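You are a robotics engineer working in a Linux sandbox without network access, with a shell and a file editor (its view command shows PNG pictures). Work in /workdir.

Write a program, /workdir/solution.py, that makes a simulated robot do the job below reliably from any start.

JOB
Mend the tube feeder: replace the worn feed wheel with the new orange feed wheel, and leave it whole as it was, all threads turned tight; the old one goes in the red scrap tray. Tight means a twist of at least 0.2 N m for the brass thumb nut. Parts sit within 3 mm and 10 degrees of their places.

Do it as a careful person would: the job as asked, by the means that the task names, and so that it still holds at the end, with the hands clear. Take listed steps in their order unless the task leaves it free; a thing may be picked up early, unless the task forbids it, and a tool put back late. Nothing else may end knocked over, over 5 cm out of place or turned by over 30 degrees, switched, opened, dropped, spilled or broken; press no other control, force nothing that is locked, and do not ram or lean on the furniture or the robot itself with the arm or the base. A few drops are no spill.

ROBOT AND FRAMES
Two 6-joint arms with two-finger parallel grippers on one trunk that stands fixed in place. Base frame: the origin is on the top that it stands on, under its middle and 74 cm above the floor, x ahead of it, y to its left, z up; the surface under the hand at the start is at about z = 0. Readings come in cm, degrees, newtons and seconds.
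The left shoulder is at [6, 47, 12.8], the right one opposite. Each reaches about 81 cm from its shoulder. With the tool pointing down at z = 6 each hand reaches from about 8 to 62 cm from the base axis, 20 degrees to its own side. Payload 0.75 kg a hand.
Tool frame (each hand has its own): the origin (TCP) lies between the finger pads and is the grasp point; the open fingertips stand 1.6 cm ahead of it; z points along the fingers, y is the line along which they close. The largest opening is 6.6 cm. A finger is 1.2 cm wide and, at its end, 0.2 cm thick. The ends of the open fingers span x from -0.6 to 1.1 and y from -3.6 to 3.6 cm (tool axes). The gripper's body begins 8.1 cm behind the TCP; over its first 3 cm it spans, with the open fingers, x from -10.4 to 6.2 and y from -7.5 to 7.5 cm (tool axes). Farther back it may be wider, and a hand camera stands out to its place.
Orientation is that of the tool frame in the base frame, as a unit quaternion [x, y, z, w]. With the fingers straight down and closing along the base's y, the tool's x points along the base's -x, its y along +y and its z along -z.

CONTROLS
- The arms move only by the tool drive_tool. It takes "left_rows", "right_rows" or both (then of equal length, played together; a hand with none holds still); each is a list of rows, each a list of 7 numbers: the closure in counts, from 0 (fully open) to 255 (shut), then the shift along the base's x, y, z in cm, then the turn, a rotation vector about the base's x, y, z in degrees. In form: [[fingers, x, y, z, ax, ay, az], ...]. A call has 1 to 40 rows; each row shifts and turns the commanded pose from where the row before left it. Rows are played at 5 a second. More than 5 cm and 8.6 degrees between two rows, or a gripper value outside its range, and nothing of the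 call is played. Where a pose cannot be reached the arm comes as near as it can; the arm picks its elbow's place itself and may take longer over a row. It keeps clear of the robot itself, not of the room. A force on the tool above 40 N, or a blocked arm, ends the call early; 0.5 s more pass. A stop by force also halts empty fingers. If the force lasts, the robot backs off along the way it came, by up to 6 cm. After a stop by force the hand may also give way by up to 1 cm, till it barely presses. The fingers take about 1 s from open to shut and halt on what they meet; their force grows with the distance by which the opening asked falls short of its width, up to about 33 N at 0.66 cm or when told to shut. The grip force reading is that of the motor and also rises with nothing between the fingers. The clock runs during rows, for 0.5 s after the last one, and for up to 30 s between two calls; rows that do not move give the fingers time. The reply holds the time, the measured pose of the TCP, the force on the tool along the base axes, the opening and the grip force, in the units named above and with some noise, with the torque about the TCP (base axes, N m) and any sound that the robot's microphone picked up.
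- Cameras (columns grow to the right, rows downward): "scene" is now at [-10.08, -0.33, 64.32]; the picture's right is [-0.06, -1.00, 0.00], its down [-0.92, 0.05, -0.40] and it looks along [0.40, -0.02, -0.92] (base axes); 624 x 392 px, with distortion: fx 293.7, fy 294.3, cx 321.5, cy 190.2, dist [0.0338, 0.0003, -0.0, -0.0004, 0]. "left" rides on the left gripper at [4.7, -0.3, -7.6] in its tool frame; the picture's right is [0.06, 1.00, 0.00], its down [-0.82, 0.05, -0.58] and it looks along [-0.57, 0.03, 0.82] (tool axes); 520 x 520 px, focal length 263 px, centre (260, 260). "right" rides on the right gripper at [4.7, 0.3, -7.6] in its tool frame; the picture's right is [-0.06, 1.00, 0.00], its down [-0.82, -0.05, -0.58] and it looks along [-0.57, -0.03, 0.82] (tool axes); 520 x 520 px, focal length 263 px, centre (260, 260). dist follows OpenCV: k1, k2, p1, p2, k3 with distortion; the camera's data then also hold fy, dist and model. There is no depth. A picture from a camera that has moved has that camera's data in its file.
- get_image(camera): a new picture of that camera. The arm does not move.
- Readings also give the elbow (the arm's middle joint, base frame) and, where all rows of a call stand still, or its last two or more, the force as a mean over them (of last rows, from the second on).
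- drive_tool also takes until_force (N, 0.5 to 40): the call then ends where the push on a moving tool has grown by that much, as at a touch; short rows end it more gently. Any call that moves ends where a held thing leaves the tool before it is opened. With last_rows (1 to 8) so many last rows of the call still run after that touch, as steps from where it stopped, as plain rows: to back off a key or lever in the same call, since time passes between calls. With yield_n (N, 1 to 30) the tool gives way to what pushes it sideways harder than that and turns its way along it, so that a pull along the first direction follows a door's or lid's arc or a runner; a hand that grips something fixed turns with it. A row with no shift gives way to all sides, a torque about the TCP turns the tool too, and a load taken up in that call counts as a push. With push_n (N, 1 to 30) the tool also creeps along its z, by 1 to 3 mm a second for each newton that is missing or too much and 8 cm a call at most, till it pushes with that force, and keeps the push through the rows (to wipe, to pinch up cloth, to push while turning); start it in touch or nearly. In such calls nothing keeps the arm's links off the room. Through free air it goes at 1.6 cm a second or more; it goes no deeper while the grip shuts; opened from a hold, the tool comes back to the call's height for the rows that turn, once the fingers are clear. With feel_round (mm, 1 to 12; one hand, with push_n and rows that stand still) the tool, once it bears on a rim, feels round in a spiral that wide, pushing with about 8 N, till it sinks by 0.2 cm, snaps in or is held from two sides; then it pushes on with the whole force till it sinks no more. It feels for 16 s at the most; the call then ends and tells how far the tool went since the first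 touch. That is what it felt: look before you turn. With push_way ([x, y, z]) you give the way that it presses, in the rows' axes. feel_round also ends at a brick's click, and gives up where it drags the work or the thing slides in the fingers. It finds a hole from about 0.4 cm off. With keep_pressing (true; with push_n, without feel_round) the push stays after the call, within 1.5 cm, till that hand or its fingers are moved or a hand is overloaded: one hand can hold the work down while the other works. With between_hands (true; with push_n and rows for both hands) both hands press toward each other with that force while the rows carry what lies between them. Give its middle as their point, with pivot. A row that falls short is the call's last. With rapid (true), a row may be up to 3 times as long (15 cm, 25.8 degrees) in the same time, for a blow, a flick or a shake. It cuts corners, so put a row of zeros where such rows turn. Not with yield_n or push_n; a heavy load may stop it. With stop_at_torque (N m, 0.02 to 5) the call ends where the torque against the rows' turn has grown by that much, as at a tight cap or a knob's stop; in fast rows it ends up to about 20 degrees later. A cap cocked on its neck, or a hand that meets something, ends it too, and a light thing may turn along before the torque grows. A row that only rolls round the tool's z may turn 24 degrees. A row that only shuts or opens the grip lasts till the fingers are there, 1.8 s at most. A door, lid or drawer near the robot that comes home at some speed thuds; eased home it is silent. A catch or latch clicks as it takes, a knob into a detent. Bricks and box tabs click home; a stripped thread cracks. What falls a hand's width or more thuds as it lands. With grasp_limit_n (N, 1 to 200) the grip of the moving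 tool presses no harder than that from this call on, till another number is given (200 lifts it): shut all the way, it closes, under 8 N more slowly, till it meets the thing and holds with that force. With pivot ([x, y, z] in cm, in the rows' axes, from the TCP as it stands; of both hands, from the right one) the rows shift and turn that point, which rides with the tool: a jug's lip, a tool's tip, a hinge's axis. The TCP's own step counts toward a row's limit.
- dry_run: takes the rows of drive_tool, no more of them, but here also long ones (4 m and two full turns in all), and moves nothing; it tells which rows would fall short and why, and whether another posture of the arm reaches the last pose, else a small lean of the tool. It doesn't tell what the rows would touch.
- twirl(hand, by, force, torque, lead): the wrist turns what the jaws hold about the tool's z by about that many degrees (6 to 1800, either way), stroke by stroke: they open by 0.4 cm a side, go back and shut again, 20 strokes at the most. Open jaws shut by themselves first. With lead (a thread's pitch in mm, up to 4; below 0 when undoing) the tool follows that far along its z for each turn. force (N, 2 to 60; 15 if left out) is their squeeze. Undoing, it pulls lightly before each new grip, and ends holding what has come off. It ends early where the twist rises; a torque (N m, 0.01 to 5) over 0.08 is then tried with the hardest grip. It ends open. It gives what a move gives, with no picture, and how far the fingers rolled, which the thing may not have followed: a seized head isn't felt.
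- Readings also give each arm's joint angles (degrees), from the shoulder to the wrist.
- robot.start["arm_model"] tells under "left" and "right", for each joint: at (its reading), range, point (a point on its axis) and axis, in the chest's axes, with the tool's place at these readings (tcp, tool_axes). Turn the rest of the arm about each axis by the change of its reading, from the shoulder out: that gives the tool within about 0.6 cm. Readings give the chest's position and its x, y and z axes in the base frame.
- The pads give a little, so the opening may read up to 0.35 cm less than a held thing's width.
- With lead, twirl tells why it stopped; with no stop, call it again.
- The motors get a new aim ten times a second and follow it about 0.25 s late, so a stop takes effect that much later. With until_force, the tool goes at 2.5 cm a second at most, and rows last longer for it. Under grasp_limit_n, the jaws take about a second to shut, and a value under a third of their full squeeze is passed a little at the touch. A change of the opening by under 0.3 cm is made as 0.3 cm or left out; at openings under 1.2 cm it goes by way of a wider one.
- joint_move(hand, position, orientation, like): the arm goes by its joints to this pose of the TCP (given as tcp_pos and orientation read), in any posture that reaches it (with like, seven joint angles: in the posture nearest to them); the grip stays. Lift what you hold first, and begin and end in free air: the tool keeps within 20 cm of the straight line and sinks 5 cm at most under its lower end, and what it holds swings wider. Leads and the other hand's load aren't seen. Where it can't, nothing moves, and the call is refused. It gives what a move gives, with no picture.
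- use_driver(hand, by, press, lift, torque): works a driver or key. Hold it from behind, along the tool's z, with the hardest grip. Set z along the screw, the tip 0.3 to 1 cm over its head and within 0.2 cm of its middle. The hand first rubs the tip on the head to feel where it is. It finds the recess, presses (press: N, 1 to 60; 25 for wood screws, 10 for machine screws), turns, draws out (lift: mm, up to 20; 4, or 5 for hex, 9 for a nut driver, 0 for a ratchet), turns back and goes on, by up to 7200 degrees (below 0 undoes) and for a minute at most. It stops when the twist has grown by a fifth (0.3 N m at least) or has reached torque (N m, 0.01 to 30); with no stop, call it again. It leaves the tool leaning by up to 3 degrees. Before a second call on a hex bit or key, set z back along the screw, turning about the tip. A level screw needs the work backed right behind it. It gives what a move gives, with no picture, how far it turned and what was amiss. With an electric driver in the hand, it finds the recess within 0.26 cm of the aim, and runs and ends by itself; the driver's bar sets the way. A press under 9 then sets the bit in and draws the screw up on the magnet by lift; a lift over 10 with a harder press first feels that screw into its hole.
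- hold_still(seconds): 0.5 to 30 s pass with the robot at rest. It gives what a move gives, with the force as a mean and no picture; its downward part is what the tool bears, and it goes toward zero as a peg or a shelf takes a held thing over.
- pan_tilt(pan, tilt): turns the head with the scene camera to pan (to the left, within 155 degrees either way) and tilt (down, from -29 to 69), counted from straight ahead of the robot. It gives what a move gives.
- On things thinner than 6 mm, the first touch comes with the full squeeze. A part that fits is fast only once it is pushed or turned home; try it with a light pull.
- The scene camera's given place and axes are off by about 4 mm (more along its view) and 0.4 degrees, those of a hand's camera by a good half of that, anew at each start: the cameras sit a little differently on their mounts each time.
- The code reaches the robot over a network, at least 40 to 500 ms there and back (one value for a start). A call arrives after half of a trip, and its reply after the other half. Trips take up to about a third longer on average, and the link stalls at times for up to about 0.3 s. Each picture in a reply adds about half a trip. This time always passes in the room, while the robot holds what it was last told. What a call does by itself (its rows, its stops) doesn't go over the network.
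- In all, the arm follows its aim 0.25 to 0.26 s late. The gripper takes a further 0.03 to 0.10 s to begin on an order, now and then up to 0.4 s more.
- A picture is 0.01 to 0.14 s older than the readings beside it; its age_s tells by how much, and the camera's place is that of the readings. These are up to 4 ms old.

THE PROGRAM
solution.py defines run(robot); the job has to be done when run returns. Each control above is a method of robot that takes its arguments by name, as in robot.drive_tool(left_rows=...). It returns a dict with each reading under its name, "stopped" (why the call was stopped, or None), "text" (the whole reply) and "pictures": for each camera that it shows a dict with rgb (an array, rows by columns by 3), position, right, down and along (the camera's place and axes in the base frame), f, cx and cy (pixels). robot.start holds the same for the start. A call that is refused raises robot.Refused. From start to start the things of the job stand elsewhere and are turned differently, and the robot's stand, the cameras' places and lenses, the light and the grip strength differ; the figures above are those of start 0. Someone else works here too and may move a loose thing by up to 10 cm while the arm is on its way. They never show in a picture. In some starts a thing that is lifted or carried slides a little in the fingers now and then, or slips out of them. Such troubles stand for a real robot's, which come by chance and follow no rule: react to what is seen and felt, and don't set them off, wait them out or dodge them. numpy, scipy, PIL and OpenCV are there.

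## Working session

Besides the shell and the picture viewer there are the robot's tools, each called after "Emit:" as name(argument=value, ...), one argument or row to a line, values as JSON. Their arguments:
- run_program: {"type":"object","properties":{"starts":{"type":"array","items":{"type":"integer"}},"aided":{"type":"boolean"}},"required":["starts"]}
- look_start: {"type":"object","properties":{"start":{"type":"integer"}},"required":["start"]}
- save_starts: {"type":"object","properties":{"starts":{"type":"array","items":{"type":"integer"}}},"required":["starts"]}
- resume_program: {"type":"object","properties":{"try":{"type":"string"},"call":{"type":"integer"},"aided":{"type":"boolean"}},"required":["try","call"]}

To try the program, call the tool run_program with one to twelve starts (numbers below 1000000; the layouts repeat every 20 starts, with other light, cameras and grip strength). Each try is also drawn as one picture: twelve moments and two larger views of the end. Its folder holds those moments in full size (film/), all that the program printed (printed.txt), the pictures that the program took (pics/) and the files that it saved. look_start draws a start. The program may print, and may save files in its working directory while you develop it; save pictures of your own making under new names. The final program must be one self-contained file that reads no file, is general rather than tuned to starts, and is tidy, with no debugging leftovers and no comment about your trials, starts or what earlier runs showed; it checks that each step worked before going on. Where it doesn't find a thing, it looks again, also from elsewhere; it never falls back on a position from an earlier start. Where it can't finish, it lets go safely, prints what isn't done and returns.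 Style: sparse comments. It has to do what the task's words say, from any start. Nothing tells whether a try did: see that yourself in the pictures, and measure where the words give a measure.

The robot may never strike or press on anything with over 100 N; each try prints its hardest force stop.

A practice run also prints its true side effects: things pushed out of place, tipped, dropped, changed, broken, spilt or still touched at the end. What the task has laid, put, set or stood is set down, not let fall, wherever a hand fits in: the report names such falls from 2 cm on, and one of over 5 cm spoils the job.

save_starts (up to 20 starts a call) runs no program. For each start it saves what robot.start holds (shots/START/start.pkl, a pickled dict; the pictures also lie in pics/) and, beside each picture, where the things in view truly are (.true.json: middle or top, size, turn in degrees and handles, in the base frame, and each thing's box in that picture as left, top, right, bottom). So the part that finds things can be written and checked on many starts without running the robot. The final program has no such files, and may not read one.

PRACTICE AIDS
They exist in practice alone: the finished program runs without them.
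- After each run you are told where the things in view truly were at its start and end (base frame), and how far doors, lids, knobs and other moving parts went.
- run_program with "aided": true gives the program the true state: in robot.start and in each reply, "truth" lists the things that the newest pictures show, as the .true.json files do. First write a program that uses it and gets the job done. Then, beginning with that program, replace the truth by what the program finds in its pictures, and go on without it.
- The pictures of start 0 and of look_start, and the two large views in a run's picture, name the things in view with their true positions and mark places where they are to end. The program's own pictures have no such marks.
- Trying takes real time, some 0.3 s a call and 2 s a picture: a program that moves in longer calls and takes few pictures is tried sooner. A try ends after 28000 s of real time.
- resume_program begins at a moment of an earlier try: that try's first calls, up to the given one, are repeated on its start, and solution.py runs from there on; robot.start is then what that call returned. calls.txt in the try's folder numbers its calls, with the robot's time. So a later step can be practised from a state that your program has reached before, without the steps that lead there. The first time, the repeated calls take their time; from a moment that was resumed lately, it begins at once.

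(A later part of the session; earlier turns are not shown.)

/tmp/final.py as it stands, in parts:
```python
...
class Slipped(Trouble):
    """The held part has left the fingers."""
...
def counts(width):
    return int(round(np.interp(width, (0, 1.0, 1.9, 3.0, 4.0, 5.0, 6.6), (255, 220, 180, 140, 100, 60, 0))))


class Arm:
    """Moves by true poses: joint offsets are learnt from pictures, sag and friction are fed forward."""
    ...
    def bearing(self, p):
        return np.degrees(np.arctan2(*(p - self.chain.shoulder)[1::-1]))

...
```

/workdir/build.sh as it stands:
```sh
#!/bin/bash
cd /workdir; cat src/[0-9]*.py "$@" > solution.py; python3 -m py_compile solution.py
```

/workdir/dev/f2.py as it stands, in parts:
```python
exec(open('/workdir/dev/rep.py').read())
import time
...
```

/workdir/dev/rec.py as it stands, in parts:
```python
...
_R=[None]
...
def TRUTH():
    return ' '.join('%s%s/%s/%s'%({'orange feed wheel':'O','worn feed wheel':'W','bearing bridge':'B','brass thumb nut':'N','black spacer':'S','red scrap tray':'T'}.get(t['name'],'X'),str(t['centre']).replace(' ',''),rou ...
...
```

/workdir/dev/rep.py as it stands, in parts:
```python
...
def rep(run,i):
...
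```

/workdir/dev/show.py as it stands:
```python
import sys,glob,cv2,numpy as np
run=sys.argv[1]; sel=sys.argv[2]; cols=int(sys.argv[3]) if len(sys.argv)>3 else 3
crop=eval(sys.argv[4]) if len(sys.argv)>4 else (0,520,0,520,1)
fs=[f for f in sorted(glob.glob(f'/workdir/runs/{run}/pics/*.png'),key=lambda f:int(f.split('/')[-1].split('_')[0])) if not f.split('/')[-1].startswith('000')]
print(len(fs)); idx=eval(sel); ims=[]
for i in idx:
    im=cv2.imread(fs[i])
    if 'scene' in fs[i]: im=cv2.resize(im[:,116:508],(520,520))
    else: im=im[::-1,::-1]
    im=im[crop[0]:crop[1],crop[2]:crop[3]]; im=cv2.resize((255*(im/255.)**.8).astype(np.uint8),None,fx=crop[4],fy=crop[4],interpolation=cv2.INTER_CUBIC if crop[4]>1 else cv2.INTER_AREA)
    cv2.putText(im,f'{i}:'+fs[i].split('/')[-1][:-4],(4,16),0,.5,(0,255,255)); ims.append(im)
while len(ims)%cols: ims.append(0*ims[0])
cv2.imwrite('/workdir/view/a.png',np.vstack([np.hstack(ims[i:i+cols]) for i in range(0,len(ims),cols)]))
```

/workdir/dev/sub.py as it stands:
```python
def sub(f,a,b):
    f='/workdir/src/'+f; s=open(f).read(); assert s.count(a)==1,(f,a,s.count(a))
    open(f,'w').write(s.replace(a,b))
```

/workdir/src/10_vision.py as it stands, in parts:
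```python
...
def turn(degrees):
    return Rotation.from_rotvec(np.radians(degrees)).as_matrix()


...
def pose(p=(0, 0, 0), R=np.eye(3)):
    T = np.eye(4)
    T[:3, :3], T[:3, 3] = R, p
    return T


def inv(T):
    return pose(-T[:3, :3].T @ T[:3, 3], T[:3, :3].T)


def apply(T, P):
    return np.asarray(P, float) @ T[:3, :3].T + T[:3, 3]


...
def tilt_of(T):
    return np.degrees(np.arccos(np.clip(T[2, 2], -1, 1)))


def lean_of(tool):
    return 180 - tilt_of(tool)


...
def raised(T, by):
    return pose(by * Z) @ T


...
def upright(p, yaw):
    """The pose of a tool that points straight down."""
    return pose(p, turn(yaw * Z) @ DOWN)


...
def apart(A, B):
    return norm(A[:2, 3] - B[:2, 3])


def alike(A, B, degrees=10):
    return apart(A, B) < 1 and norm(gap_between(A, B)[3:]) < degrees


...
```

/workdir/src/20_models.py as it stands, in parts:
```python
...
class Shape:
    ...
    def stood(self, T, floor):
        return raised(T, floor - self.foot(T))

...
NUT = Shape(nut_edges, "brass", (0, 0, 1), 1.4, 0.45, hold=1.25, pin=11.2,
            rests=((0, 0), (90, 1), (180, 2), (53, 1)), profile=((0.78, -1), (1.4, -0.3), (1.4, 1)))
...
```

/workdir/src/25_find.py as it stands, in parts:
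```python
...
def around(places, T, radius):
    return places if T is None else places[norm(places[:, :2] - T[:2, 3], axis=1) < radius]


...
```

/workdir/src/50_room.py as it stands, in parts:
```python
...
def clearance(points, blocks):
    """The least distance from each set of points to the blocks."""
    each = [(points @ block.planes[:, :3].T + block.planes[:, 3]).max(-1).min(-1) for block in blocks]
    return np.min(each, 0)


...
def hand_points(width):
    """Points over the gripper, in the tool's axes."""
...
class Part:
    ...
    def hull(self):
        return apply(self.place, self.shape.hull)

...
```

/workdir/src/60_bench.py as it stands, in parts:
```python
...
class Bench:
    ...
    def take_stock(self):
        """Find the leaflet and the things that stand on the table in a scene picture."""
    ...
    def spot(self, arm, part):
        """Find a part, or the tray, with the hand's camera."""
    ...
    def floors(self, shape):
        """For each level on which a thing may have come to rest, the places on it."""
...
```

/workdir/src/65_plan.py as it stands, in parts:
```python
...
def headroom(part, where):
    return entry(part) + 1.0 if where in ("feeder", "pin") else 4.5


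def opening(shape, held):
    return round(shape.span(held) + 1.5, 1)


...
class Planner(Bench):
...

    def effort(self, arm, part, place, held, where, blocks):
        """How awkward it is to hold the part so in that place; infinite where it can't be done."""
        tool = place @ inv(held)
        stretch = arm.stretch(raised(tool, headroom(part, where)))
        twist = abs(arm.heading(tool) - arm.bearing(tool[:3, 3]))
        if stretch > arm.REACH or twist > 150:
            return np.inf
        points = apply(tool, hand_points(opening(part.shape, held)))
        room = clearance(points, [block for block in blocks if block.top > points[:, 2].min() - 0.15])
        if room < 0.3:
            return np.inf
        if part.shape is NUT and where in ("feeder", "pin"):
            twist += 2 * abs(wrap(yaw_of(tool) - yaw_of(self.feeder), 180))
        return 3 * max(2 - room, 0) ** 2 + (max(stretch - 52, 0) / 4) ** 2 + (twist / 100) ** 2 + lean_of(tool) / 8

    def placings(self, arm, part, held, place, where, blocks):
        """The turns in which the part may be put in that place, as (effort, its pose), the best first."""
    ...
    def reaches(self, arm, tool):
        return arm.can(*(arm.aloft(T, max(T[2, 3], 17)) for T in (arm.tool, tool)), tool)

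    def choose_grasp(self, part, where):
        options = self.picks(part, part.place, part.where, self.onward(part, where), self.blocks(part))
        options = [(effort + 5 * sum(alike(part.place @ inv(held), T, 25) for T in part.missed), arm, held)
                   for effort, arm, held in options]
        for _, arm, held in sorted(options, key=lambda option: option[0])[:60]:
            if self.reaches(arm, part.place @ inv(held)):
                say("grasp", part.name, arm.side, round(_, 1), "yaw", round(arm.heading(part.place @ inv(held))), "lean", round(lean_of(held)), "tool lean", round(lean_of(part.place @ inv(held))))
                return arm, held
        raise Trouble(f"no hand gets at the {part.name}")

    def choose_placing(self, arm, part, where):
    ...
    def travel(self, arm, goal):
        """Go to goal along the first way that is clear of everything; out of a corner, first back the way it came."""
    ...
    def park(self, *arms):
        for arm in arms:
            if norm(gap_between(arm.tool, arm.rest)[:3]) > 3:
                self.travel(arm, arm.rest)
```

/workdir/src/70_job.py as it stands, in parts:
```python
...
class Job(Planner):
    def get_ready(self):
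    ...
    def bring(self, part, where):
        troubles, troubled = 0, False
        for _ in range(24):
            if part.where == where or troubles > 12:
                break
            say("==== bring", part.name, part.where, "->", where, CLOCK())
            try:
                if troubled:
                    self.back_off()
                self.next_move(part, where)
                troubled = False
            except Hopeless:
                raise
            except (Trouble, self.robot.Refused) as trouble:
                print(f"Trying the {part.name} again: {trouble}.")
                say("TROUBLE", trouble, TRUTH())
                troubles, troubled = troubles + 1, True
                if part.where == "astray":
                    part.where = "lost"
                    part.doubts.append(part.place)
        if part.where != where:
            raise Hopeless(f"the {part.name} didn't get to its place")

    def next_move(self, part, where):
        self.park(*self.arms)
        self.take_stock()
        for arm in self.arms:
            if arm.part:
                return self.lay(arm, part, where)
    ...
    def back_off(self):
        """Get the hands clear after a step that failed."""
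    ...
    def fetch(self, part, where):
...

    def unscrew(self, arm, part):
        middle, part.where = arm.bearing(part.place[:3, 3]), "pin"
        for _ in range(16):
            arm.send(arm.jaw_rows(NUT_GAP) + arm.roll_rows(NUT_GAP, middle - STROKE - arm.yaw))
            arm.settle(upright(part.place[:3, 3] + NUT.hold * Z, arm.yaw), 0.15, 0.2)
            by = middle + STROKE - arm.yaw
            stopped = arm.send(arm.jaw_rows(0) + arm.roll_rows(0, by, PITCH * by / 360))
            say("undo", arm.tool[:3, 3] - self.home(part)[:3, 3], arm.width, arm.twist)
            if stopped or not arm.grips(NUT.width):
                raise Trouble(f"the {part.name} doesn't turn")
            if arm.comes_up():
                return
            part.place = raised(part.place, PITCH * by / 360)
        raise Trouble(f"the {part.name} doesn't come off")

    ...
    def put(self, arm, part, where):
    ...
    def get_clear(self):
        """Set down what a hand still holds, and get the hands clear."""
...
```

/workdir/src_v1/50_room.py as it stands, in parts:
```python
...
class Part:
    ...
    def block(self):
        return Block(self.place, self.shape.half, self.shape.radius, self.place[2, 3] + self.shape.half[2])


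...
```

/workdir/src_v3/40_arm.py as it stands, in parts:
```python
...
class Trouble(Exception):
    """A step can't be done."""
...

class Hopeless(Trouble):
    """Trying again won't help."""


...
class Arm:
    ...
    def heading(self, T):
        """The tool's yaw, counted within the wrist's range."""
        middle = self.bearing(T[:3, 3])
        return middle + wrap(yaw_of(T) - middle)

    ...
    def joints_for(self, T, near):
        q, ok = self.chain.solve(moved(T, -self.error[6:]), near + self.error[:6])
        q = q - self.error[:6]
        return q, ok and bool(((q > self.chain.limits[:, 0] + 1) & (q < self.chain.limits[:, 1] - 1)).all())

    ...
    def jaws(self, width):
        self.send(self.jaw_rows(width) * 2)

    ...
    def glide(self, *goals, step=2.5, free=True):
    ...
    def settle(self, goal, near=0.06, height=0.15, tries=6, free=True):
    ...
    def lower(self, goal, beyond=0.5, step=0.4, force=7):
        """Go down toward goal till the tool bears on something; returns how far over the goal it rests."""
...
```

View /workdir/view/a.png

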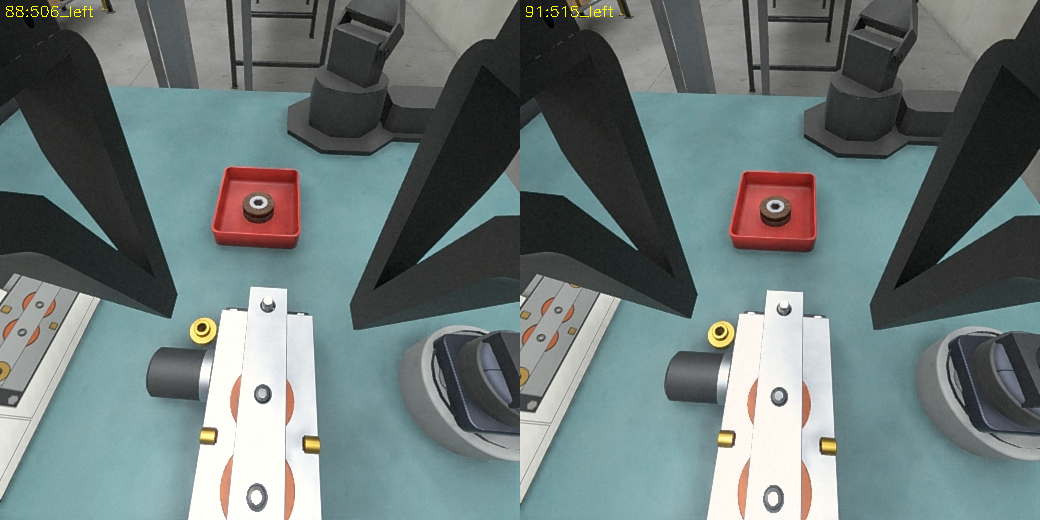

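```bash
cd /workdir && cp -r src src_v4 && cat > /tmp/e3.py <<'EOF'
exec(open('/workdir/dev/sub.py').read())
sub('40_arm.py','''class Hopeless(Trouble):''','''class Cornered(Trouble):
    """The fingers find no room round the part."""


class Hopeless(Trouble):''')
f='65_plan.py'
sub(f,'''    def effort(self, arm, part, place, held, where, blocks):''','''    def effort(self, arm, part, place, held, where, blocks, shut=False):''')
sub(f,'''        points = apply(tool, hand_points(opening(part.shape, held)))
        room =''','''        points = apply(tool, hand_points(0 if shut else opening(part.shape, held)))
        room =''')
sub(f,'''        raise Trouble(f"no hand gets at the {part.name}")
''','''        raise Cornered(f"no hand gets at the {part.name}")

    def choose_rake(self, part):
        """An arm, its pose with the shut fingertips on the part's top, and the shift that draws the part free."""
        blocks = [block for block in self.blocks(part) if block.top > part.floor + 0.1]
        floor, tip = self.floors(part.shape)[part.floor], np.r_[part.place[:2, 3], part.hull[:, 2].max()]
        ways = []
        for yaw, length in product(range(0, 360, 15), (2, 4.5)):
            shift = pose(turn(yaw * Z) @ X * length)
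            rooms = [clearance(part.hull + s * shift[:3, 3], blocks) for s in np.linspace(0, 1, 7)]
            if min(rooms) > rooms[0] - 0.1 and len(around(floor, shift @ part.place, 0.5)):
                ways.append((rooms[-1] - rooms[0], shift))
        gain, shift = max(ways, key=lambda way: way[0], default=(0, None))
        options = []
        for arm, yaw, lean in product(self.arms, range(0, 360, 30), range(-45, 46, 15)) if gain > 0.5 else ():
            tool = upright(tip, yaw) @ pose(R=turn(lean * Y)) @ pose((-0.4, 0, -1.6))
            effort = max(self.effort(arm, part, T @ part.place, inv(tool) @ part.place, "table", blocks, shut=True)
                         for T in (pose(), pose(2 * Z), shift))
            options.append((effort, arm, tool))
        for effort, arm, tool in sorted(options, key=lambda option: option[0])[:20]:
            if effort < np.inf and self.reaches(arm, tool):
                say("rake", arm.side, round(effort, 1), "yaw", round(arm.heading(tool)), "lean", round(lean_of(tool)), shift[:3, 3], round(gain, 1))
                return arm, tool, shift
        raise Trouble(f"no hand gets at the {part.name}")
''')
f='70_job.py'
sub(f,'''        if part.where != where:
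            self.put(self.fetch(part, where), part, where)
''','''        try:
            if part.where != where:
                self.put(self.fetch(part, where), part, where)
        except Cornered:
            if part.where not in ("table", "astray"):
                raise
            self.rake(part)
''')
sub(f,'''    def unscrew(self, arm, part):''','''    def rake(self, part):
        """Draw a part out of a corner, with the shut fingertips pressed on it."""
        arm, tool, shift = self.choose_rake(part)
        self.park(*(other for other in self.arms if other is not arm))
        arm.jaws(0)
        self.travel(arm, raised(tool, 4.5))
        before = part.place
        self.spot(arm, part)
        if not alike(before, part.place, 20):
            raise Trouble(f"the {part.name} isn't as it was seen")
        tool, before = pose((part.place - before)[:3, 3]) @ tool, part.place
        arm.settle(raised(tool, 0.8), 0.1, 0.2)
        pressed = raised(tool, arm.lower(tool, beyond=1.0, step=0.2, force=5) - 0.4)
        arm.glide(pressed, shift @ pressed, raised(shift @ tool, 4.5), step=0.5, free=False)
        part.place = shift @ before
        self.spot(arm, part)
        say("raked", (part.place - before)[:3, 3], shift[:3, 3], round(tilt_of(before)), round(tilt_of(part.place)))
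        if apart(before, part.place) < 0.5:
            raise Trouble(f"the {part.name} doesn't come free")

    def unscrew(self, arm, part):''')
EOF
python3 /tmp/e3.py && cat dev/dv.py | head -20; cat > /tmp/r1.py <<'EOF'
exec(open('/workdir/dev/rep.py').read())
import time
j,arm,view=rep('022_start73',91)
nut=j.parts[1]
def test(xy,tilt,yaw,floor=0.0):
    T=NUT.stood(j.feeder@pose((*xy,0),turn(yaw*Z)@turn(tilt*Y)),floor); nut.place,nut.where,nut.floor=T,'astray',floor
    if clearance(nut.hull,[b for b in j.blocks(nut) if b.top>floor+.1])<-0.1: return ' '
    try: j.choose_grasp(nut,'table'); return '.'
    except Cornered: pass
    try: j.choose_rake(nut); return 'r'
    except Trouble: return 'X'
say=lambda *a:None
for a in j.arms: a.q=a.joints_for(a.rest,a.q)[0]; a.aim=a.rest
t=time.time()
for tilt in (180,0,53):
    print('tilt',tilt)
    for x in (9,8,7,6.4,5.95,-5.95,-6.5,-7.5,-9):
        print('%6.1f'%x,''.join(test((x,y),tilt,40) for y in (-13,-11,-10,-9,-8.5,-8.05,-6,-4,-0.95,-0.5,0,1,2,4,6,9,12)),flush=True)
print(time.time()-t)
EOF
./build.sh dev/rec.py; timeout 570 python3 /tmp/r1.py
```

```text
import glob, pickle, sys, json
VERB=[True]
def say(*a):
    if VERB[0]: print(*a)
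def TRUTH(): return ''
def CLOCK(): return ''
for f in sorted(glob.glob('/workdir/src/[0-7]*.py')): exec(compile(open(f).read(), f, 'exec'))
np.set_printoptions(precision=2, suppress=True, linewidth=170)
def draw(pic, T, E, scale=2, im=None, col=(0,255,0), gamma=.8):
    if im is None:
        im=cv2.resize((255*(pic.rgb/255.)**gamma).astype(np.uint8),None,fx=scale,fy=scale,interpolation=cv2.INTER_CUBIC)
    E,uv,n=project_edges(pic,T,E)
    if len(E)==0: return im
    off,st=match_edges(pic,E,uv,n,.7)
    for p,o,s in zip(uv,off,st):
        q=np.rint((p+.5)*scale-.5).astype(int)
        c=col if s>.3 and abs(o)<.8 else (255,0,255)
        cv2.rectangle(im,(q[0],q[1]),(q[0]+1,q[1]+1),c,-1)
    return im
def sheet(ims, cols, path='/workdir/view/a.png'):
tilt 180
   9.0 ......  .........
   8.0 .....r  r........
   7.0 ...rrr  rrr......
   6.4 ..rrrr  rrrr.....
   6.0 ..rrrr  rrrr.....
  -6.0 .......r.........
  -6.5 .................
  -7.5 .................
  -9.0 .................
tilt 0
   9.0 ......  .........
   8.0 .....r  r........
   7.0 ...rrr  rrr......
   6.4 ..rrrr  rrrr.....
   6.0 ..rrrr  rrrr.....
  -6.0 .......r.........
  -6.5 .................
  -7.5 .................
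  -9.0 .................
tilt 53
   9.0 ..rrr   rrr......
   8.0 ..rrr   rrr......
   7.0 .rrrr   rrr......
   6.4 .rrrr   rr.......
   6.0 rrrrr   rrrrrrrr.
  -6.0 ..rrrrrrrrrrrrrrr
  -6.5 ...rr.rrrrrrrrr..
  -7.5 ......rrrrr......
  -9.0 .................
249.36702299118042
```

```bash
cd /workdir && cat > dev/t_corner.py <<'EOF'


import random
RND = random.Random(); CUT = [False]
_send = Arm.send
def send(self, rows, free=False, **k):
    if not CUT[0]:
        return _send(self, rows, free, **k)
    CUT[0] = False
    part, n = self.part, RND.randrange(1, len(rows))
    c = counts(part.span + 0.6)
    _send(self, rows[:n] + [[c, *r[1:]] for r in rows[n:n + 3]] + [[c, 0, 0, 0, 0, 0, 0]] * 2)
    raise Slipped("test drop")
Arm.send = send
def mend(self):
    RND.seed(SEED + int(1000 * self.robot.start['left_tcp_pos'][0] + 100000 * self.robot.start['right_tcp_pos'][1]))
    self.get_ready()
    nuts = self.parts[:2][::-1]; done = 0; out = []
    for part in nuts:
        self.bring(part, "table")
        while done < N:
            try:
                self.back_off(); self.park(*self.arms); self.take_stock()
                arm = self.fetch(part, "feeder")
                kind = "corner" if RND.random() < P_CORNER else "path"
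                if kind == "corner":
                    p = RND.choice([(RND.uniform(6.2, 7.8), RND.uniform(-9.5, -8.2)), (RND.uniform(6.2, 7.8), RND.uniform(-0.8, 0.6)), (RND.choice([6.3, -6.3]), RND.uniform(2, 9))])
                    for z in np.arange(RND.uniform(5, 10), 16):
                        opts = self.placings(arm, part, part.held, self.feeder @ pose((*p, z)), "table", self.blocks(part))
                        if opts and opts[0][0] < 3: break
                    if not opts: raise Trouble("no test pose")
                    self.travel(arm, opts[0][1] @ inv(part.held))
                    arm.jaws(part.span + 0.6)
                else:
                    home = self.home(part)
                    goal = upright(home[:3, 3] + (0, 0, headroom(part, "feeder") - 1), arm.bearing(home[:3, 3]) + 90) @ pose(-apply(part.held, -NUT.half))
                    CUT[0] = True
                    try: self.travel(arm, goal)
                    except Slipped: pass
                    finally: CUT[0] = False
                at = apply(inv(self.feeder), (arm.tool @ part.held)[:3, 3]).round(1)
                arm.jaws(0)
            except Trouble as e:
                say("SETUP", e); done += 0.5
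                try: self.back_off(); self.bring(part, "table")
                except Hopeless: break
                continue
            done += 1; t0 = _R[0].t
            say("DROP", kind, at)
            self.back_off()
            try:
                self.bring(part, "table"); ok = True
            except Hopeless as e:
                ok = False; self.get_clear()
            say("SAMPLE", kind, at, "ok" if ok else "FAIL", round(_R[0].t - t0), "s", "" if ok else TRUTH()); out.append(kind[0] + "-+"[ok])
            if not ok: break
        if done >= N: break
    self.park(*self.arms); print(*out)
Job.mend = mend; Job.report = lambda self: None
SEED, N, P_CORNER = 1, 6, 0.7
EOF
./build.sh dev/rec.py dev/t_corner.py
```

```text
(no output)
```

Emit:
run_program(
  starts=[13,0,1,2,4,5,7,18],
  aided=true,
)

```text
start 13: the program ran to its end; ended at 818 s after 426 calls; force stops 0; side effects: none; picture: runs/023_start13/film.png
truly, at the start (base frame, cm): orange feed wheel middle [32.9, 6.0, 1.0], turned 1.0 degrees; orange feed wheel middle [18.0, 2.7, 6.6], turned -90.0 degrees; bearing bridge middle [18.0, 5.0, 9.8], turned -90.0 degrees; brass thumb nut middle [18.0, 13.0, 11.3], turned -90.0 degrees; brass thumb nut middle [18.0, -3.0, 11.3], turned -90.0 degrees; worn feed wheel middle [18.0, 7.3, 6.6], turned -90.0 degrees; scrap top [20.0, -22.0, 0.4], turned -90.0 degrees; leaflet middle [47.2, 9.6, 13.3], turned -92.0 degrees; red scrap tray middle [20.0, -22.0, 1.5], turned -90.0 degrees
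truly, at the end (base frame, cm): orange feed wheel middle [32.9, 6.0, 1.0], turned 1.0 degrees; orange feed wheel middle [18.0, 2.7, 6.6], turned -90.0 degrees; bearing bridge middle [18.0, 5.0, 9.8], turned -90.0 degrees; brass thumb nut middle [18.0, 13.0, 11.3], turned -90.0 degrees; brass thumb nut middle [24.3, -4.4, 1.0], turned 10.0 degrees; worn feed wheel middle [18.0, 7.3, 6.6], turned -90.0 degrees; scrap top [19.8, -22.0, 0.4], turned -91.0 degrees; red scrap tray middle [19.8, -22.0, 1.5], turned -91.0 degrees; leaflet middle [47.2, 9.6, 13.3], turned -92.0 degrees
Trying the right thumb nut again: the right thumb nut doesn't come free.
Trying the right thumb nut again: the right thumb nut isn't as it was seen.
p+ p+ c+

start 0: the program ran to its end; ended at 953 s after 586 calls; force stops 0; side effects: none; picture: runs/023_start0/film.png
truly, at the start (base frame, cm): orange feed wheel middle [9.6, -1.2, 1.0], turned -19.0 degrees; orange feed wheel middle [18.0, 2.7, 6.6], turned -90.0 degrees; bearing bridge middle [18.0, 5.0, 9.8], turned -90.0 degrees; brass thumb nut middle [18.0, 13.0, 11.3], turned -90.0 degrees; brass thumb nut middle [18.0, -3.0, 11.3], turned -90.0 degrees; worn feed wheel middle [18.0, 7.3, 6.6], turned -90.0 degrees; scrap top [20.0, -22.0, 0.4], turned -90.0 degrees; leaflet middle [41.6, 17.4, 13.3], turned -75.0 degrees; red scrap tray middle [20.0, -22.0, 1.5], turned -90.0 degrees
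truly, at the end (base frame, cm): orange feed wheel middle [9.6, -1.2, 1.0], turned -19.0 degrees; orange feed wheel middle [18.0, 2.7, 6.6], turned -90.0 degrees; bearing bridge middle [18.0, 5.0, 9.8], turned -90.0 degrees; brass thumb nut middle [18.0, 13.0, 11.3], turned -90.0 degrees; brass thumb nut middle [19.9, 23.1, 1.0], turned 54.0 degrees; worn feed wheel middle [18.0, 7.3, 6.6], turned -90.0 degrees; scrap top [20.3, -21.9, 0.4], turned -91.0 degrees; red scrap tray middle [20.3, -21.9, 1.5], turned -91.0 degrees; leaflet middle [41.6, 17.4, 13.3], turned -75.0 degrees
c+ p+ p+ c+ c+

start 1: the program ran to its end; ended at 1845 s after 1162 calls; force stops 0; side effects: none; picture: runs/023_start1/film.png
truly, at the start (base frame, cm): orange feed wheel middle [16.0, 2.3, 1.0], turned -108.0 degrees; orange feed wheel middle [33.0, -12.3, 6.6], turned -90.0 degrees; bearing bridge middle [33.0, -10.0, 9.8], turned -90.0 degrees; brass thumb nut middle [33.0, -2.0, 11.3], turned -90.0 degrees; brass thumb nut middle [33.0, -18.0, 11.3], turned -90.0 degrees; worn feed wheel middle [33.0, -7.7, 6.6], turned -90.0 degrees; scrap top [35.0, -37.0, 0.4], turned -90.0 degrees; red scrap tray middle [35.0, -37.0, 1.5], turned -90.0 degrees; leaflet middle [53.5, -9.1, 13.3], turned -88.0 degrees
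truly, at the end (base frame, cm): orange feed wheel middle [16.0, 2.3, 1.0], turned -108.0 degrees; orange feed wheel middle [33.0, -12.3, 6.6], turned -90.0 degrees; bearing bridge middle [33.0, -10.0, 9.8], turned -90.0 degrees; brass thumb nut middle [26.6, 28.0, 1.0], turned 54.0 degrees; worn feed wheel middle [33.0, -7.7, 6.6], turned -90.0 degrees; scrap top [35.0, -37.0, 0.4], turned -90.0 degrees; red scrap tray middle [35.0, -37.0, 1.5], turned -90.0 degrees
Trying the right thumb nut again: no hand gets at the right thumb nut.
Trying the right thumb nut again: no hand gets at the right thumb nut.
Trying the right thumb nut again: no hand gets at the right thumb nut.
Trying the right thumb nut again: the right thumb nut doesn't come free.
Trying the right thumb nut again: no hand gets at the right thumb nut.
Trying the right thumb nut again: the right thumb nut isn't as it was seen.
Trying the right thumb nut again: the right thumb nut isn't as it was seen.
Trying the left thumb nut again: no hand gets at the left thumb nut.
Trying the left thumb nut again: no hand gets at the left thumb nut.
Trying the left thumb nut again: no hand gets at the left thumb nut.
Trying the left thumb nut again: no hand gets at the left thumb nut.
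Trying the left thumb nut again: no hand gets at the left thumb nut.
Trying the left thumb nut again: there is no room on the table for the left thumb nut.
c+ c- c+ c+ c+

start 2: the program ran to its end; ended at 1163 s after 659 calls; force stops 0; side effects: none; picture: runs/023_start2/film.png
truly, at the start (base frame, cm): orange feed wheel middle [10.1, 21.9, 1.0], turned 2.0 degrees; orange feed wheel middle [13.0, -2.3, 6.6], turned -90.0 degrees; bearing bridge middle [13.0, 0.0, 9.8], turned -90.0 degrees; brass thumb nut middle [13.0, 8.0, 11.3], turned -90.0 degrees; brass thumb nut middle [13.0, -8.0, 11.3], turned -90.0 degrees; worn feed wheel middle [13.0, 2.3, 6.6], turned -90.0 degrees; scrap top [15.0, -27.0, 0.4], turned -90.0 degrees; leaflet middle [46.8, -11.6, 13.3], turned -103.0 degrees; red scrap tray middle [15.0, -27.0, 1.5], turned -90.0 degrees
truly, at the end (base frame, cm): orange feed wheel middle [10.1, 21.9, 1.0], turned 2.0 degrees; orange feed wheel middle [13.0, -2.3, 6.6], turned -90.0 degrees; bearing bridge middle [13.0, 0.0, 9.8], turned -90.0 degrees; brass thumb nut middle [13.0, 8.0, 11.3], turned -90.0 degrees; brass thumb nut middle [28.6, 12.2, 1.0], turned -52.0 degrees; worn feed wheel middle [13.0, 2.3, 6.6], turned -90.0 degrees; scrap top [15.0, -27.0, 0.4], turned -90.0 degrees; red scrap tray middle [15.0, -27.0, 1.5], turned -90.0 degrees; leaflet middle [46.8, -11.6, 13.3], turned -103.0 degrees
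Trying the right thumb nut again: the right thumb nut isn't as it was seen.
Trying the right thumb nut again: the right thumb nut isn't as it was seen.
Trying the right thumb nut again: the right thumb nut doesn't come free.
c+ c+ p+ c+ p+ p+

start 4: the program ran to its end; ended at 803 s after 534 calls; force stops 0; side effects: none; picture: runs/023_start4/film.png
truly, at the start (base frame, cm): orange feed wheel middle [12.6, 0.5, 1.0], turned -32.0 degrees; orange feed wheel middle [23.0, 2.7, 6.6], turned -90.0 degrees; bearing bridge middle [23.0, 5.0, 9.8], turned -90.0 degrees; brass thumb nut middle [23.0, 13.0, 11.3], turned -90.0 degrees; brass thumb nut middle [23.0, -3.0, 11.3], turned -90.0 degrees; worn feed wheel middle [23.0, 7.3, 6.6], turned -90.0 degrees; scrap top [25.0, -22.0, 0.4], turned -90.0 degrees; leaflet middle [49.8, 13.2, 13.3], turned -106.0 degrees; red scrap tray middle [25.0, -22.0, 1.5], turned -90.0 degrees
truly, at the end (base frame, cm): orange feed wheel middle [12.6, 0.5, 1.0], turned -32.0 degrees; orange feed wheel middle [23.0, 2.7, 6.6], turned -90.0 degrees; bearing bridge middle [23.0, 5.0, 9.8], turned -90.0 degrees; brass thumb nut middle [23.0, 13.0, 11.3], turned -90.0 degrees; brass thumb nut middle [29.9, -35.6, 1.0], turned 42.0 degrees; worn feed wheel middle [23.0, 7.3, 6.6], turned -90.0 degrees; scrap top [25.0, -22.0, 0.4], turned -90.0 degrees; red scrap tray middle [25.0, -22.0, 1.5], turned -90.0 degrees; leaflet middle [49.8, 13.2, 13.3], turned -106.0 degrees
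p+ p+ p+

start 5: the program ran to its end; ended at 1061 s after 661 calls; force stops 0; side effects: none; picture: runs/023_start5/film.png
truly, at the start (base frame, cm): orange feed wheel middle [16.9, 3.9, 1.0], turned 175.0 degrees; orange feed wheel middle [28.0, -7.3, 6.6], turned -90.0 degrees; bearing bridge middle [28.0, -5.0, 9.8], turned -90.0 degrees; brass thumb nut middle [28.0, 3.0, 11.3], turned -90.0 degrees; brass thumb nut middle [28.0, -13.0, 11.3], turned -90.0 degrees; worn feed wheel middle [28.0, -2.7, 6.6], turned -90.0 degrees; scrap top [30.0, -32.0, 0.4], turned -90.0 degrees; red scrap tray middle [30.0, -32.0, 1.5], turned -90.0 degrees; leaflet middle [54.8, -18.7, 13.3], turned -91.0 degrees
truly, at the end (base frame, cm): orange feed wheel middle [15.9, 4.1, 1.0], turned 176.0 degrees; orange feed wheel middle [28.0, -7.3, 6.6], turned -90.0 degrees; bearing bridge middle [28.0, -5.0, 9.8], turned -90.0 degrees; brass thumb nut middle [28.0, 3.0, 11.3], turned -90.0 degrees; brass thumb nut middle [16.2, 19.8, 1.0], turned 124.0 degrees; worn feed wheel middle [28.0, -2.7, 6.6], turned -90.0 degrees; scrap top [30.2, -31.9, 0.4], turned -90.0 degrees; red scrap tray middle [30.2, -31.9, 1.5], turned -90.0 degrees; leaflet middle [54.8, -18.7, 13.3], turned -91.0 degrees
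Trying the right thumb nut again: the right thumb nut isn't where it was seen.
Trying the right thumb nut again: the fingers missed the right thumb nut.
Trying the right thumb nut again: the right thumb nut isn't as it was seen.
c+ c+ c+

start 7: the program ran to its end; ended at 1006 s after 639 calls; force stops 0; side effects: none; picture: runs/023_start7/film.png
truly, at the start (base frame, cm): orange feed wheel middle [26.3, 29.2, 1.0], turned -11.0 degrees; orange feed wheel middle [28.0, -7.3, 6.6], turned -90.0 degrees; bearing bridge middle [28.0, -5.0, 9.8], turned -90.0 degrees; brass thumb nut middle [28.0, 3.0, 11.3], turned -90.0 degrees; brass thumb nut middle [28.0, -13.0, 11.3], turned -90.0 degrees; worn feed wheel middle [28.0, -2.7, 6.6], turned -90.0 degrees; scrap top [30.0, -32.0, 0.4], turned -90.0 degrees; red scrap tray middle [30.0, -32.0, 1.5], turned -90.0 degrees; leaflet middle [63.2, -2.2, 13.3], turned -73.0 degrees
truly, at the end (base frame, cm): orange feed wheel middle [26.3, 29.2, 1.0], turned -11.0 degrees; orange feed wheel middle [28.0, -7.3, 6.6], turned -90.0 degrees; black spacer middle [28.0, -7.3, 8.4], turned -90.0 degrees; bearing bridge middle [28.0, -5.0, 9.8], turned -90.0 degrees; brass thumb nut middle [28.0, 3.0, 11.3], turned -90.0 degrees; brass thumb nut middle [35.9, 13.8, 1.0], turned 130.0 degrees; worn feed wheel middle [28.0, -2.7, 6.6], turned -90.0 degrees; scrap top [30.0, -32.0, 0.4], turned -90.0 degrees; red scrap tray middle [30.0, -32.0, 1.5], turned -90.0 degrees
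Trying the right thumb nut again: the right thumb nut isn't where it was seen.
c+ p+ p+ c+ c+

start 18: the program ran to its end; ended at 504 s after 336 calls; force stops 0; side effects: none; picture: runs/023_start18/film.png
truly, at the start (base frame, cm): orange feed wheel middle [22.8, 7.0, 1.0], turned 22.0 degrees; orange feed wheel middle [33.0, 7.7, 6.6], turned -90.0 degrees; black spacer middle [33.0, 7.7, 8.4], turned -90.0 degrees; bearing bridge middle [33.0, 10.0, 9.8], turned -90.0 degrees; brass thumb nut middle [33.0, 18.0, 11.3], turned -90.0 degrees; brass thumb nut middle [33.0, 2.0, 11.3], turned -90.0 degrees; worn feed wheel middle [33.0, 12.3, 6.6], turned -90.0 degrees; scrap top [35.0, -17.0, 0.4], turned -90.0 degrees; red scrap tray middle [35.0, -17.0, 1.5], turned -90.0 degrees; leaflet middle [64.2, 17.4, 13.3], turned -105.0 degrees
truly, at the end (base frame, cm): orange feed wheel middle [22.8, 7.0, 1.0], turned 22.0 degrees; black spacer middle [33.0, 12.3, 8.4], turned -90.0 degrees; orange feed wheel middle [33.0, 7.7, 6.6], turned -90.0 degrees; black spacer middle [33.0, 7.7, 8.4], turned -90.0 degrees; bearing bridge middle [33.0, 10.0, 9.8], turned -90.0 degrees; brass thumb nut middle [33.0, 18.0, 11.3], turned -90.0 degrees; brass thumb nut middle [42.6, 26.9, 1.0], turned 110.0 degrees; worn feed wheel middle [33.0, 12.3, 6.6], turned -90.0 degrees; scrap top [35.0, -17.0, 0.4], turned -90.0 degrees; leaflet middle [64.2, 17.4, 13.3], turned -105.0 degrees; red scrap tray middle [35.0, -17.0, 1.5], turned -90.0 degrees
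Trying the right thumb nut again: the right thumb nut isn't as it was seen.
Stopped: the left arm can't reach [20. 35. 26.].
```

```bash
cd /workdir && for s in 13 0 1 2 4 5 7 18; do echo "== $s"; grep "rake\|SAMPLE\|SETUP\|STOPPED" runs/023_start$s/log.txt | cut -c1-125 | uniq -f2 ; done
```

```text
== 13
[120 p20] SETUP no test pose
[209 p41] rake right 1.6 yaw 0 lean 0 [-0.  -4.5  0. ] 4.5
[223 p43] raked [ 0.05 -0.45  0.12] [-0.  -4.5  0. ] 53 53
[234 p46] rake right 0.3 yaw 0 lean 0 [-0.  -4.5  0. ] 4.5
[248 p48] raked [-0.12 -0.76 -0.05] [-0.  -4.5  0. ] 54 54
[313 p63] SAMPLE path [  8.2 -28.1   6.5] ok 227 s 
[386 p79] SAMPLE path [  1.6 -11.5  13.6] ok 84 s 
[420 p87] SAMPLE corner [ 6.1 -9.   6.1] ok 23 s 
[423 p88] SETUP no hand gets at the right thumb nut
== 0
[119 p20] SETUP no test pose
[234 p47] SAMPLE corner [ 6.8 -8.6  6.7] ok 125 s 
[297 p62] SAMPLE path [  9.8 -17.    4.7] ok 63 s 
[318 p67] SETUP no test pose
[485 p103] SAMPLE path [  5.  -20.3   5.8] ok 130 s 
[516 p111] SAMPLE corner [ 7.  -9.   5.7] ok 20 s 
[584 p126] SAMPLE corner [ 6.3  7.3 14.5] ok 72 s 
== 1
[116 p23] rake right 2.6 yaw 120 lean 0 [-1.    1.73  0.  ] 0.7
[129 p25] raked [-0.4   1.   -0.29] [-1.    1.73  0.  ] 53 7
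[140 p29] SAMPLE corner [7.5 0.4 5.4] ok 64 s 
[220 p44] rake left 7.7 yaw -90 lean 30 [1.16 4.35 0.  ] 2.0
[233 p46] raked [0.15 0.15 0.01] [1.16 4.35 0.  ] 89 90
[285 p56] rake left 6.5 yaw 90 lean 15 [1.16 4.35 0.  ] 2.1
[342 p67] rake left 8.0 yaw 90 lean 15 [1.16 4.35 0.  ] 1.6
[519 p99] SAMPLE corner [ 6.6 -0.6  8.6] FAIL 588 s O[16.0,2.3,1.0]/-108/0 O[33.0,-12.3,6.6]/-90/0 B[33.0,-10.0,9.8]/-90/0 N[
[707 p130] SAMPLE corner [-6.2  2.5  5.6] ok 114 s 
[965 p178] SAMPLE corner [ 6.3 -0.8  6.7] ok 336 s 
[998 p186] rake left 7.7 yaw -90 lean 15 [1.16 4.35 0.  ] 2.2
[1015 p188] raked [0.7  0.87 0.1 ] [1.16 4.35 0.  ] 87 90
[1091 p205] SAMPLE corner [ 7.2 -9.   6.4] ok 165 s 
[1107 p210] SETUP no test pose
== 2
[111 p20] drive_tool STOPPED stopped in row 7 (right hand): the held thing left the tool; the commanded pose is now the measu
[111 p20] SETUP it slipped out of the fingers
[122 p23] rake right 3.0 yaw 0 lean 15 [ 3.9  -2.25  0.  ] 3.8
[135 p25] raked [ 0.4   0.6  -0.08] [ 3.9  -2.25  0.  ] 55 54
[139 p26] rake right 3.0 yaw 60 lean 0 [ 3.9  -2.25  0.  ] 3.2
[153 p28] raked [ 0.55 -1.08 -0.09] [ 3.9  -2.25  0.  ] 54 13
[223 p45] rake left 7.8 yaw 0 lean 15 [4.35 1.16 0.  ] 4.0
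[238 p49] rake left 7.5 yaw 0 lean 15 [4.35 1.16 0.  ] 4.0
[242 p50] SAMPLE corner [6.1 2.2 7. ] ok 76 s 
[275 p58] rake right 4.6 yaw 0 lean 15 [ 3.9  -2.25  0.  ] 3.4
[289 p60] raked [ 0.56 -0.22 -0.01] [ 3.9  -2.25  0.  ] 180 180
[293 p61] rake right 3.7 yaw 0 lean 15 [ 3.18 -3.18  0.  ] 3.3
[305 p63] raked [ 0.32 -0.19  0.1 ] [ 3.18 -3.18  0.  ] 180 180
[377 p81] SAMPLE corner [ 7.2 -8.7 15.3] ok 207 s 
[474 p104] SAMPLE path [  6.4 -12.9  14. ] ok 128 s 
[563 p127] SAMPLE corner [ 6.1 -8.6  8.7] ok 108 s 
[627 p142] SAMPLE path [ 4.9 -3.1 14.3] ok 67 s 
[657 p150] SAMPLE path [10.5  5.4  4.8] ok 17 s 
== 4
[118 p20] SETUP no test pose
[197 p39] SAMPLE path [  2.9 -22.6   6. ] ok 56 s 
[294 p62] SAMPLE path [  4.9 -14.4  12.1] ok 130 s 
[316 p67] SETUP no test pose
[373 p80] SAMPLE path [-0.1 -7.9 12.7] ok 29 s 
[390 p85] SETUP no test pose
== 5
[238 p50] SAMPLE corner [ 6.5 -8.4  9. ] ok 198 s 
[258 p55] SETUP the left arm finds no clear way
[292 p64] SETUP no test pose
[378 p85] rake left 8.3 yaw -180 lean 15 [-2.25  3.9   0.  ] 2.5
[382 p86] SAMPLE corner [-6.4  4.9  7.3] ok 30 s 
[403 p91] SETUP the left arm finds no clear way
[436 p100] SETUP no test pose
[472 p109] SETUP the left arm finds no clear way
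[659 p153] SAMPLE corner [-7.   4.6  5.4] ok 166 s 
== 7
[195 p38] SAMPLE corner [-6.2  7.1  6.4] ok 121 s 
[229 p46] SAMPLE path [-5.9 -6.9 14.3] ok 18 s 
[293 p61] SAMPLE path [-1.9 -8.2 14.1] ok 62 s 
[313 p66] SETUP no test pose
[527 p117] SAMPLE corner [ 8.  -9.4  7.4] ok 217 s 
[637 p140] SAMPLE corner [7.3 0.  7.8] ok 125 s 
== 18
[184 p30] SAMPLE path [ -9.9 -11.3   4.7] ok 60 s 
[222 p38] rake left 8.5 yaw -180 lean 15 [-4.35  1.16  0.  ] 4.0
[226 p39] SAMPLE corner [-6.2  4.6  8.3] ok 29 s 
[325 p62] SAMPLE corner [7.5 0.5 7.1] ok 105 s 
[326 p62] SETUP the left arm can't reach [20. 35. 26.]
```

```bash
cd /workdir && sed -n '/^\[275 p58\] rake/,/^\[305 p63\] raked/p' runs/023_start2/log.txt | grep "lower\|rake\|note" | cut -c1-120; sed -n '/^\[209 p41\] rake/,/^\[223 p43\] raked/p' runs/023_start13/log.txt | grep "lower\|rake\|note" | cut -c1-120; python3 dev/show.py 023_start2 "[59,60,62,63]" 4 "(100,420,100,420,1)"
```

```text
[275 p58] rake right 4.6 yaw 0 lean 15 [ 3.9  -2.25  0.  ] 3.4
[279 p59] note right thumb nut astray 0.0 [19.57 -9.76  1.06] 105 180
[283 p59]   lower 0.58 0.6 0.7 [-0.07 -0.04]
[284 p59]   lower 0.38 0.4 2.3 [ 0.02 -0.04]
[285 p59]   lower 0.18 0.19 2.4 [-0.02 -0.05]
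[286 p59]   lower -0.02 0.18 7.3 [-0.02 -0.04]
[287 p59]   lower -0.22 0.18 11.1 [-0.02 -0.04]
[289 p60] note right thumb nut astray 0.0 [20.13 -9.99  1.05] 105 180
[289 p60] raked [ 0.56 -0.22 -0.01] [ 3.9  -2.25  0.  ] 180 180
[293 p61] rake right 3.7 yaw 0 lean 15 [ 3.18 -3.18  0.  ] 3.3
[297 p62] note right thumb nut astray 0.0 [20.13 -9.97  1.03] 105 180
[300 p62]   lower 0.53 0.56 -0.2 [ 0.09 -0.05]
[301 p62]   lower 0.33 0.33 1.9 [-0.02 -0.  ]
[302 p62]   lower 0.13 0.19 5.3 [-0.02  0.04]
[303 p62]   lower -0.07 0.19 7.7 [-0.02  0.04]
[305 p63] note right thumb nut astray 0.0 [ 20.45 -10.16   1.13] 105 180
[305 p63] raked [ 0.32 -0.19  0.1 ] [ 3.18 -3.18  0.  ] 180 180
[209 p41] rake right 1.6 yaw 0 lean 0 [-0.  -4.5  0. ] 4.5
[213 p42] note right thumb nut astray 0.0 [ 21.29 -30.39   1.23] 21 53
[217 p42]   lower 0.61 0.6 1.9 [-0.06  0.02]
[218 p42]   lower 0.41 0.46 0.7 [-0.06 -0.01]
[219 p42]   lower 0.21 0.3 2.5 [-0.08 -0.03]
[220 p42]   lower 0.01 0.17 4.7 [-0.05 -0.01]
[221 p42]   lower -0.19 0.16 14.0 [-0.01  0.02]
[223 p43] note right thumb nut astray 0.0 [ 21.34 -30.84   1.35] 5 53
[223 p43] raked [ 0.05 -0.45  0.12] [-0.  -4.5  0. ] 53 53
151
```

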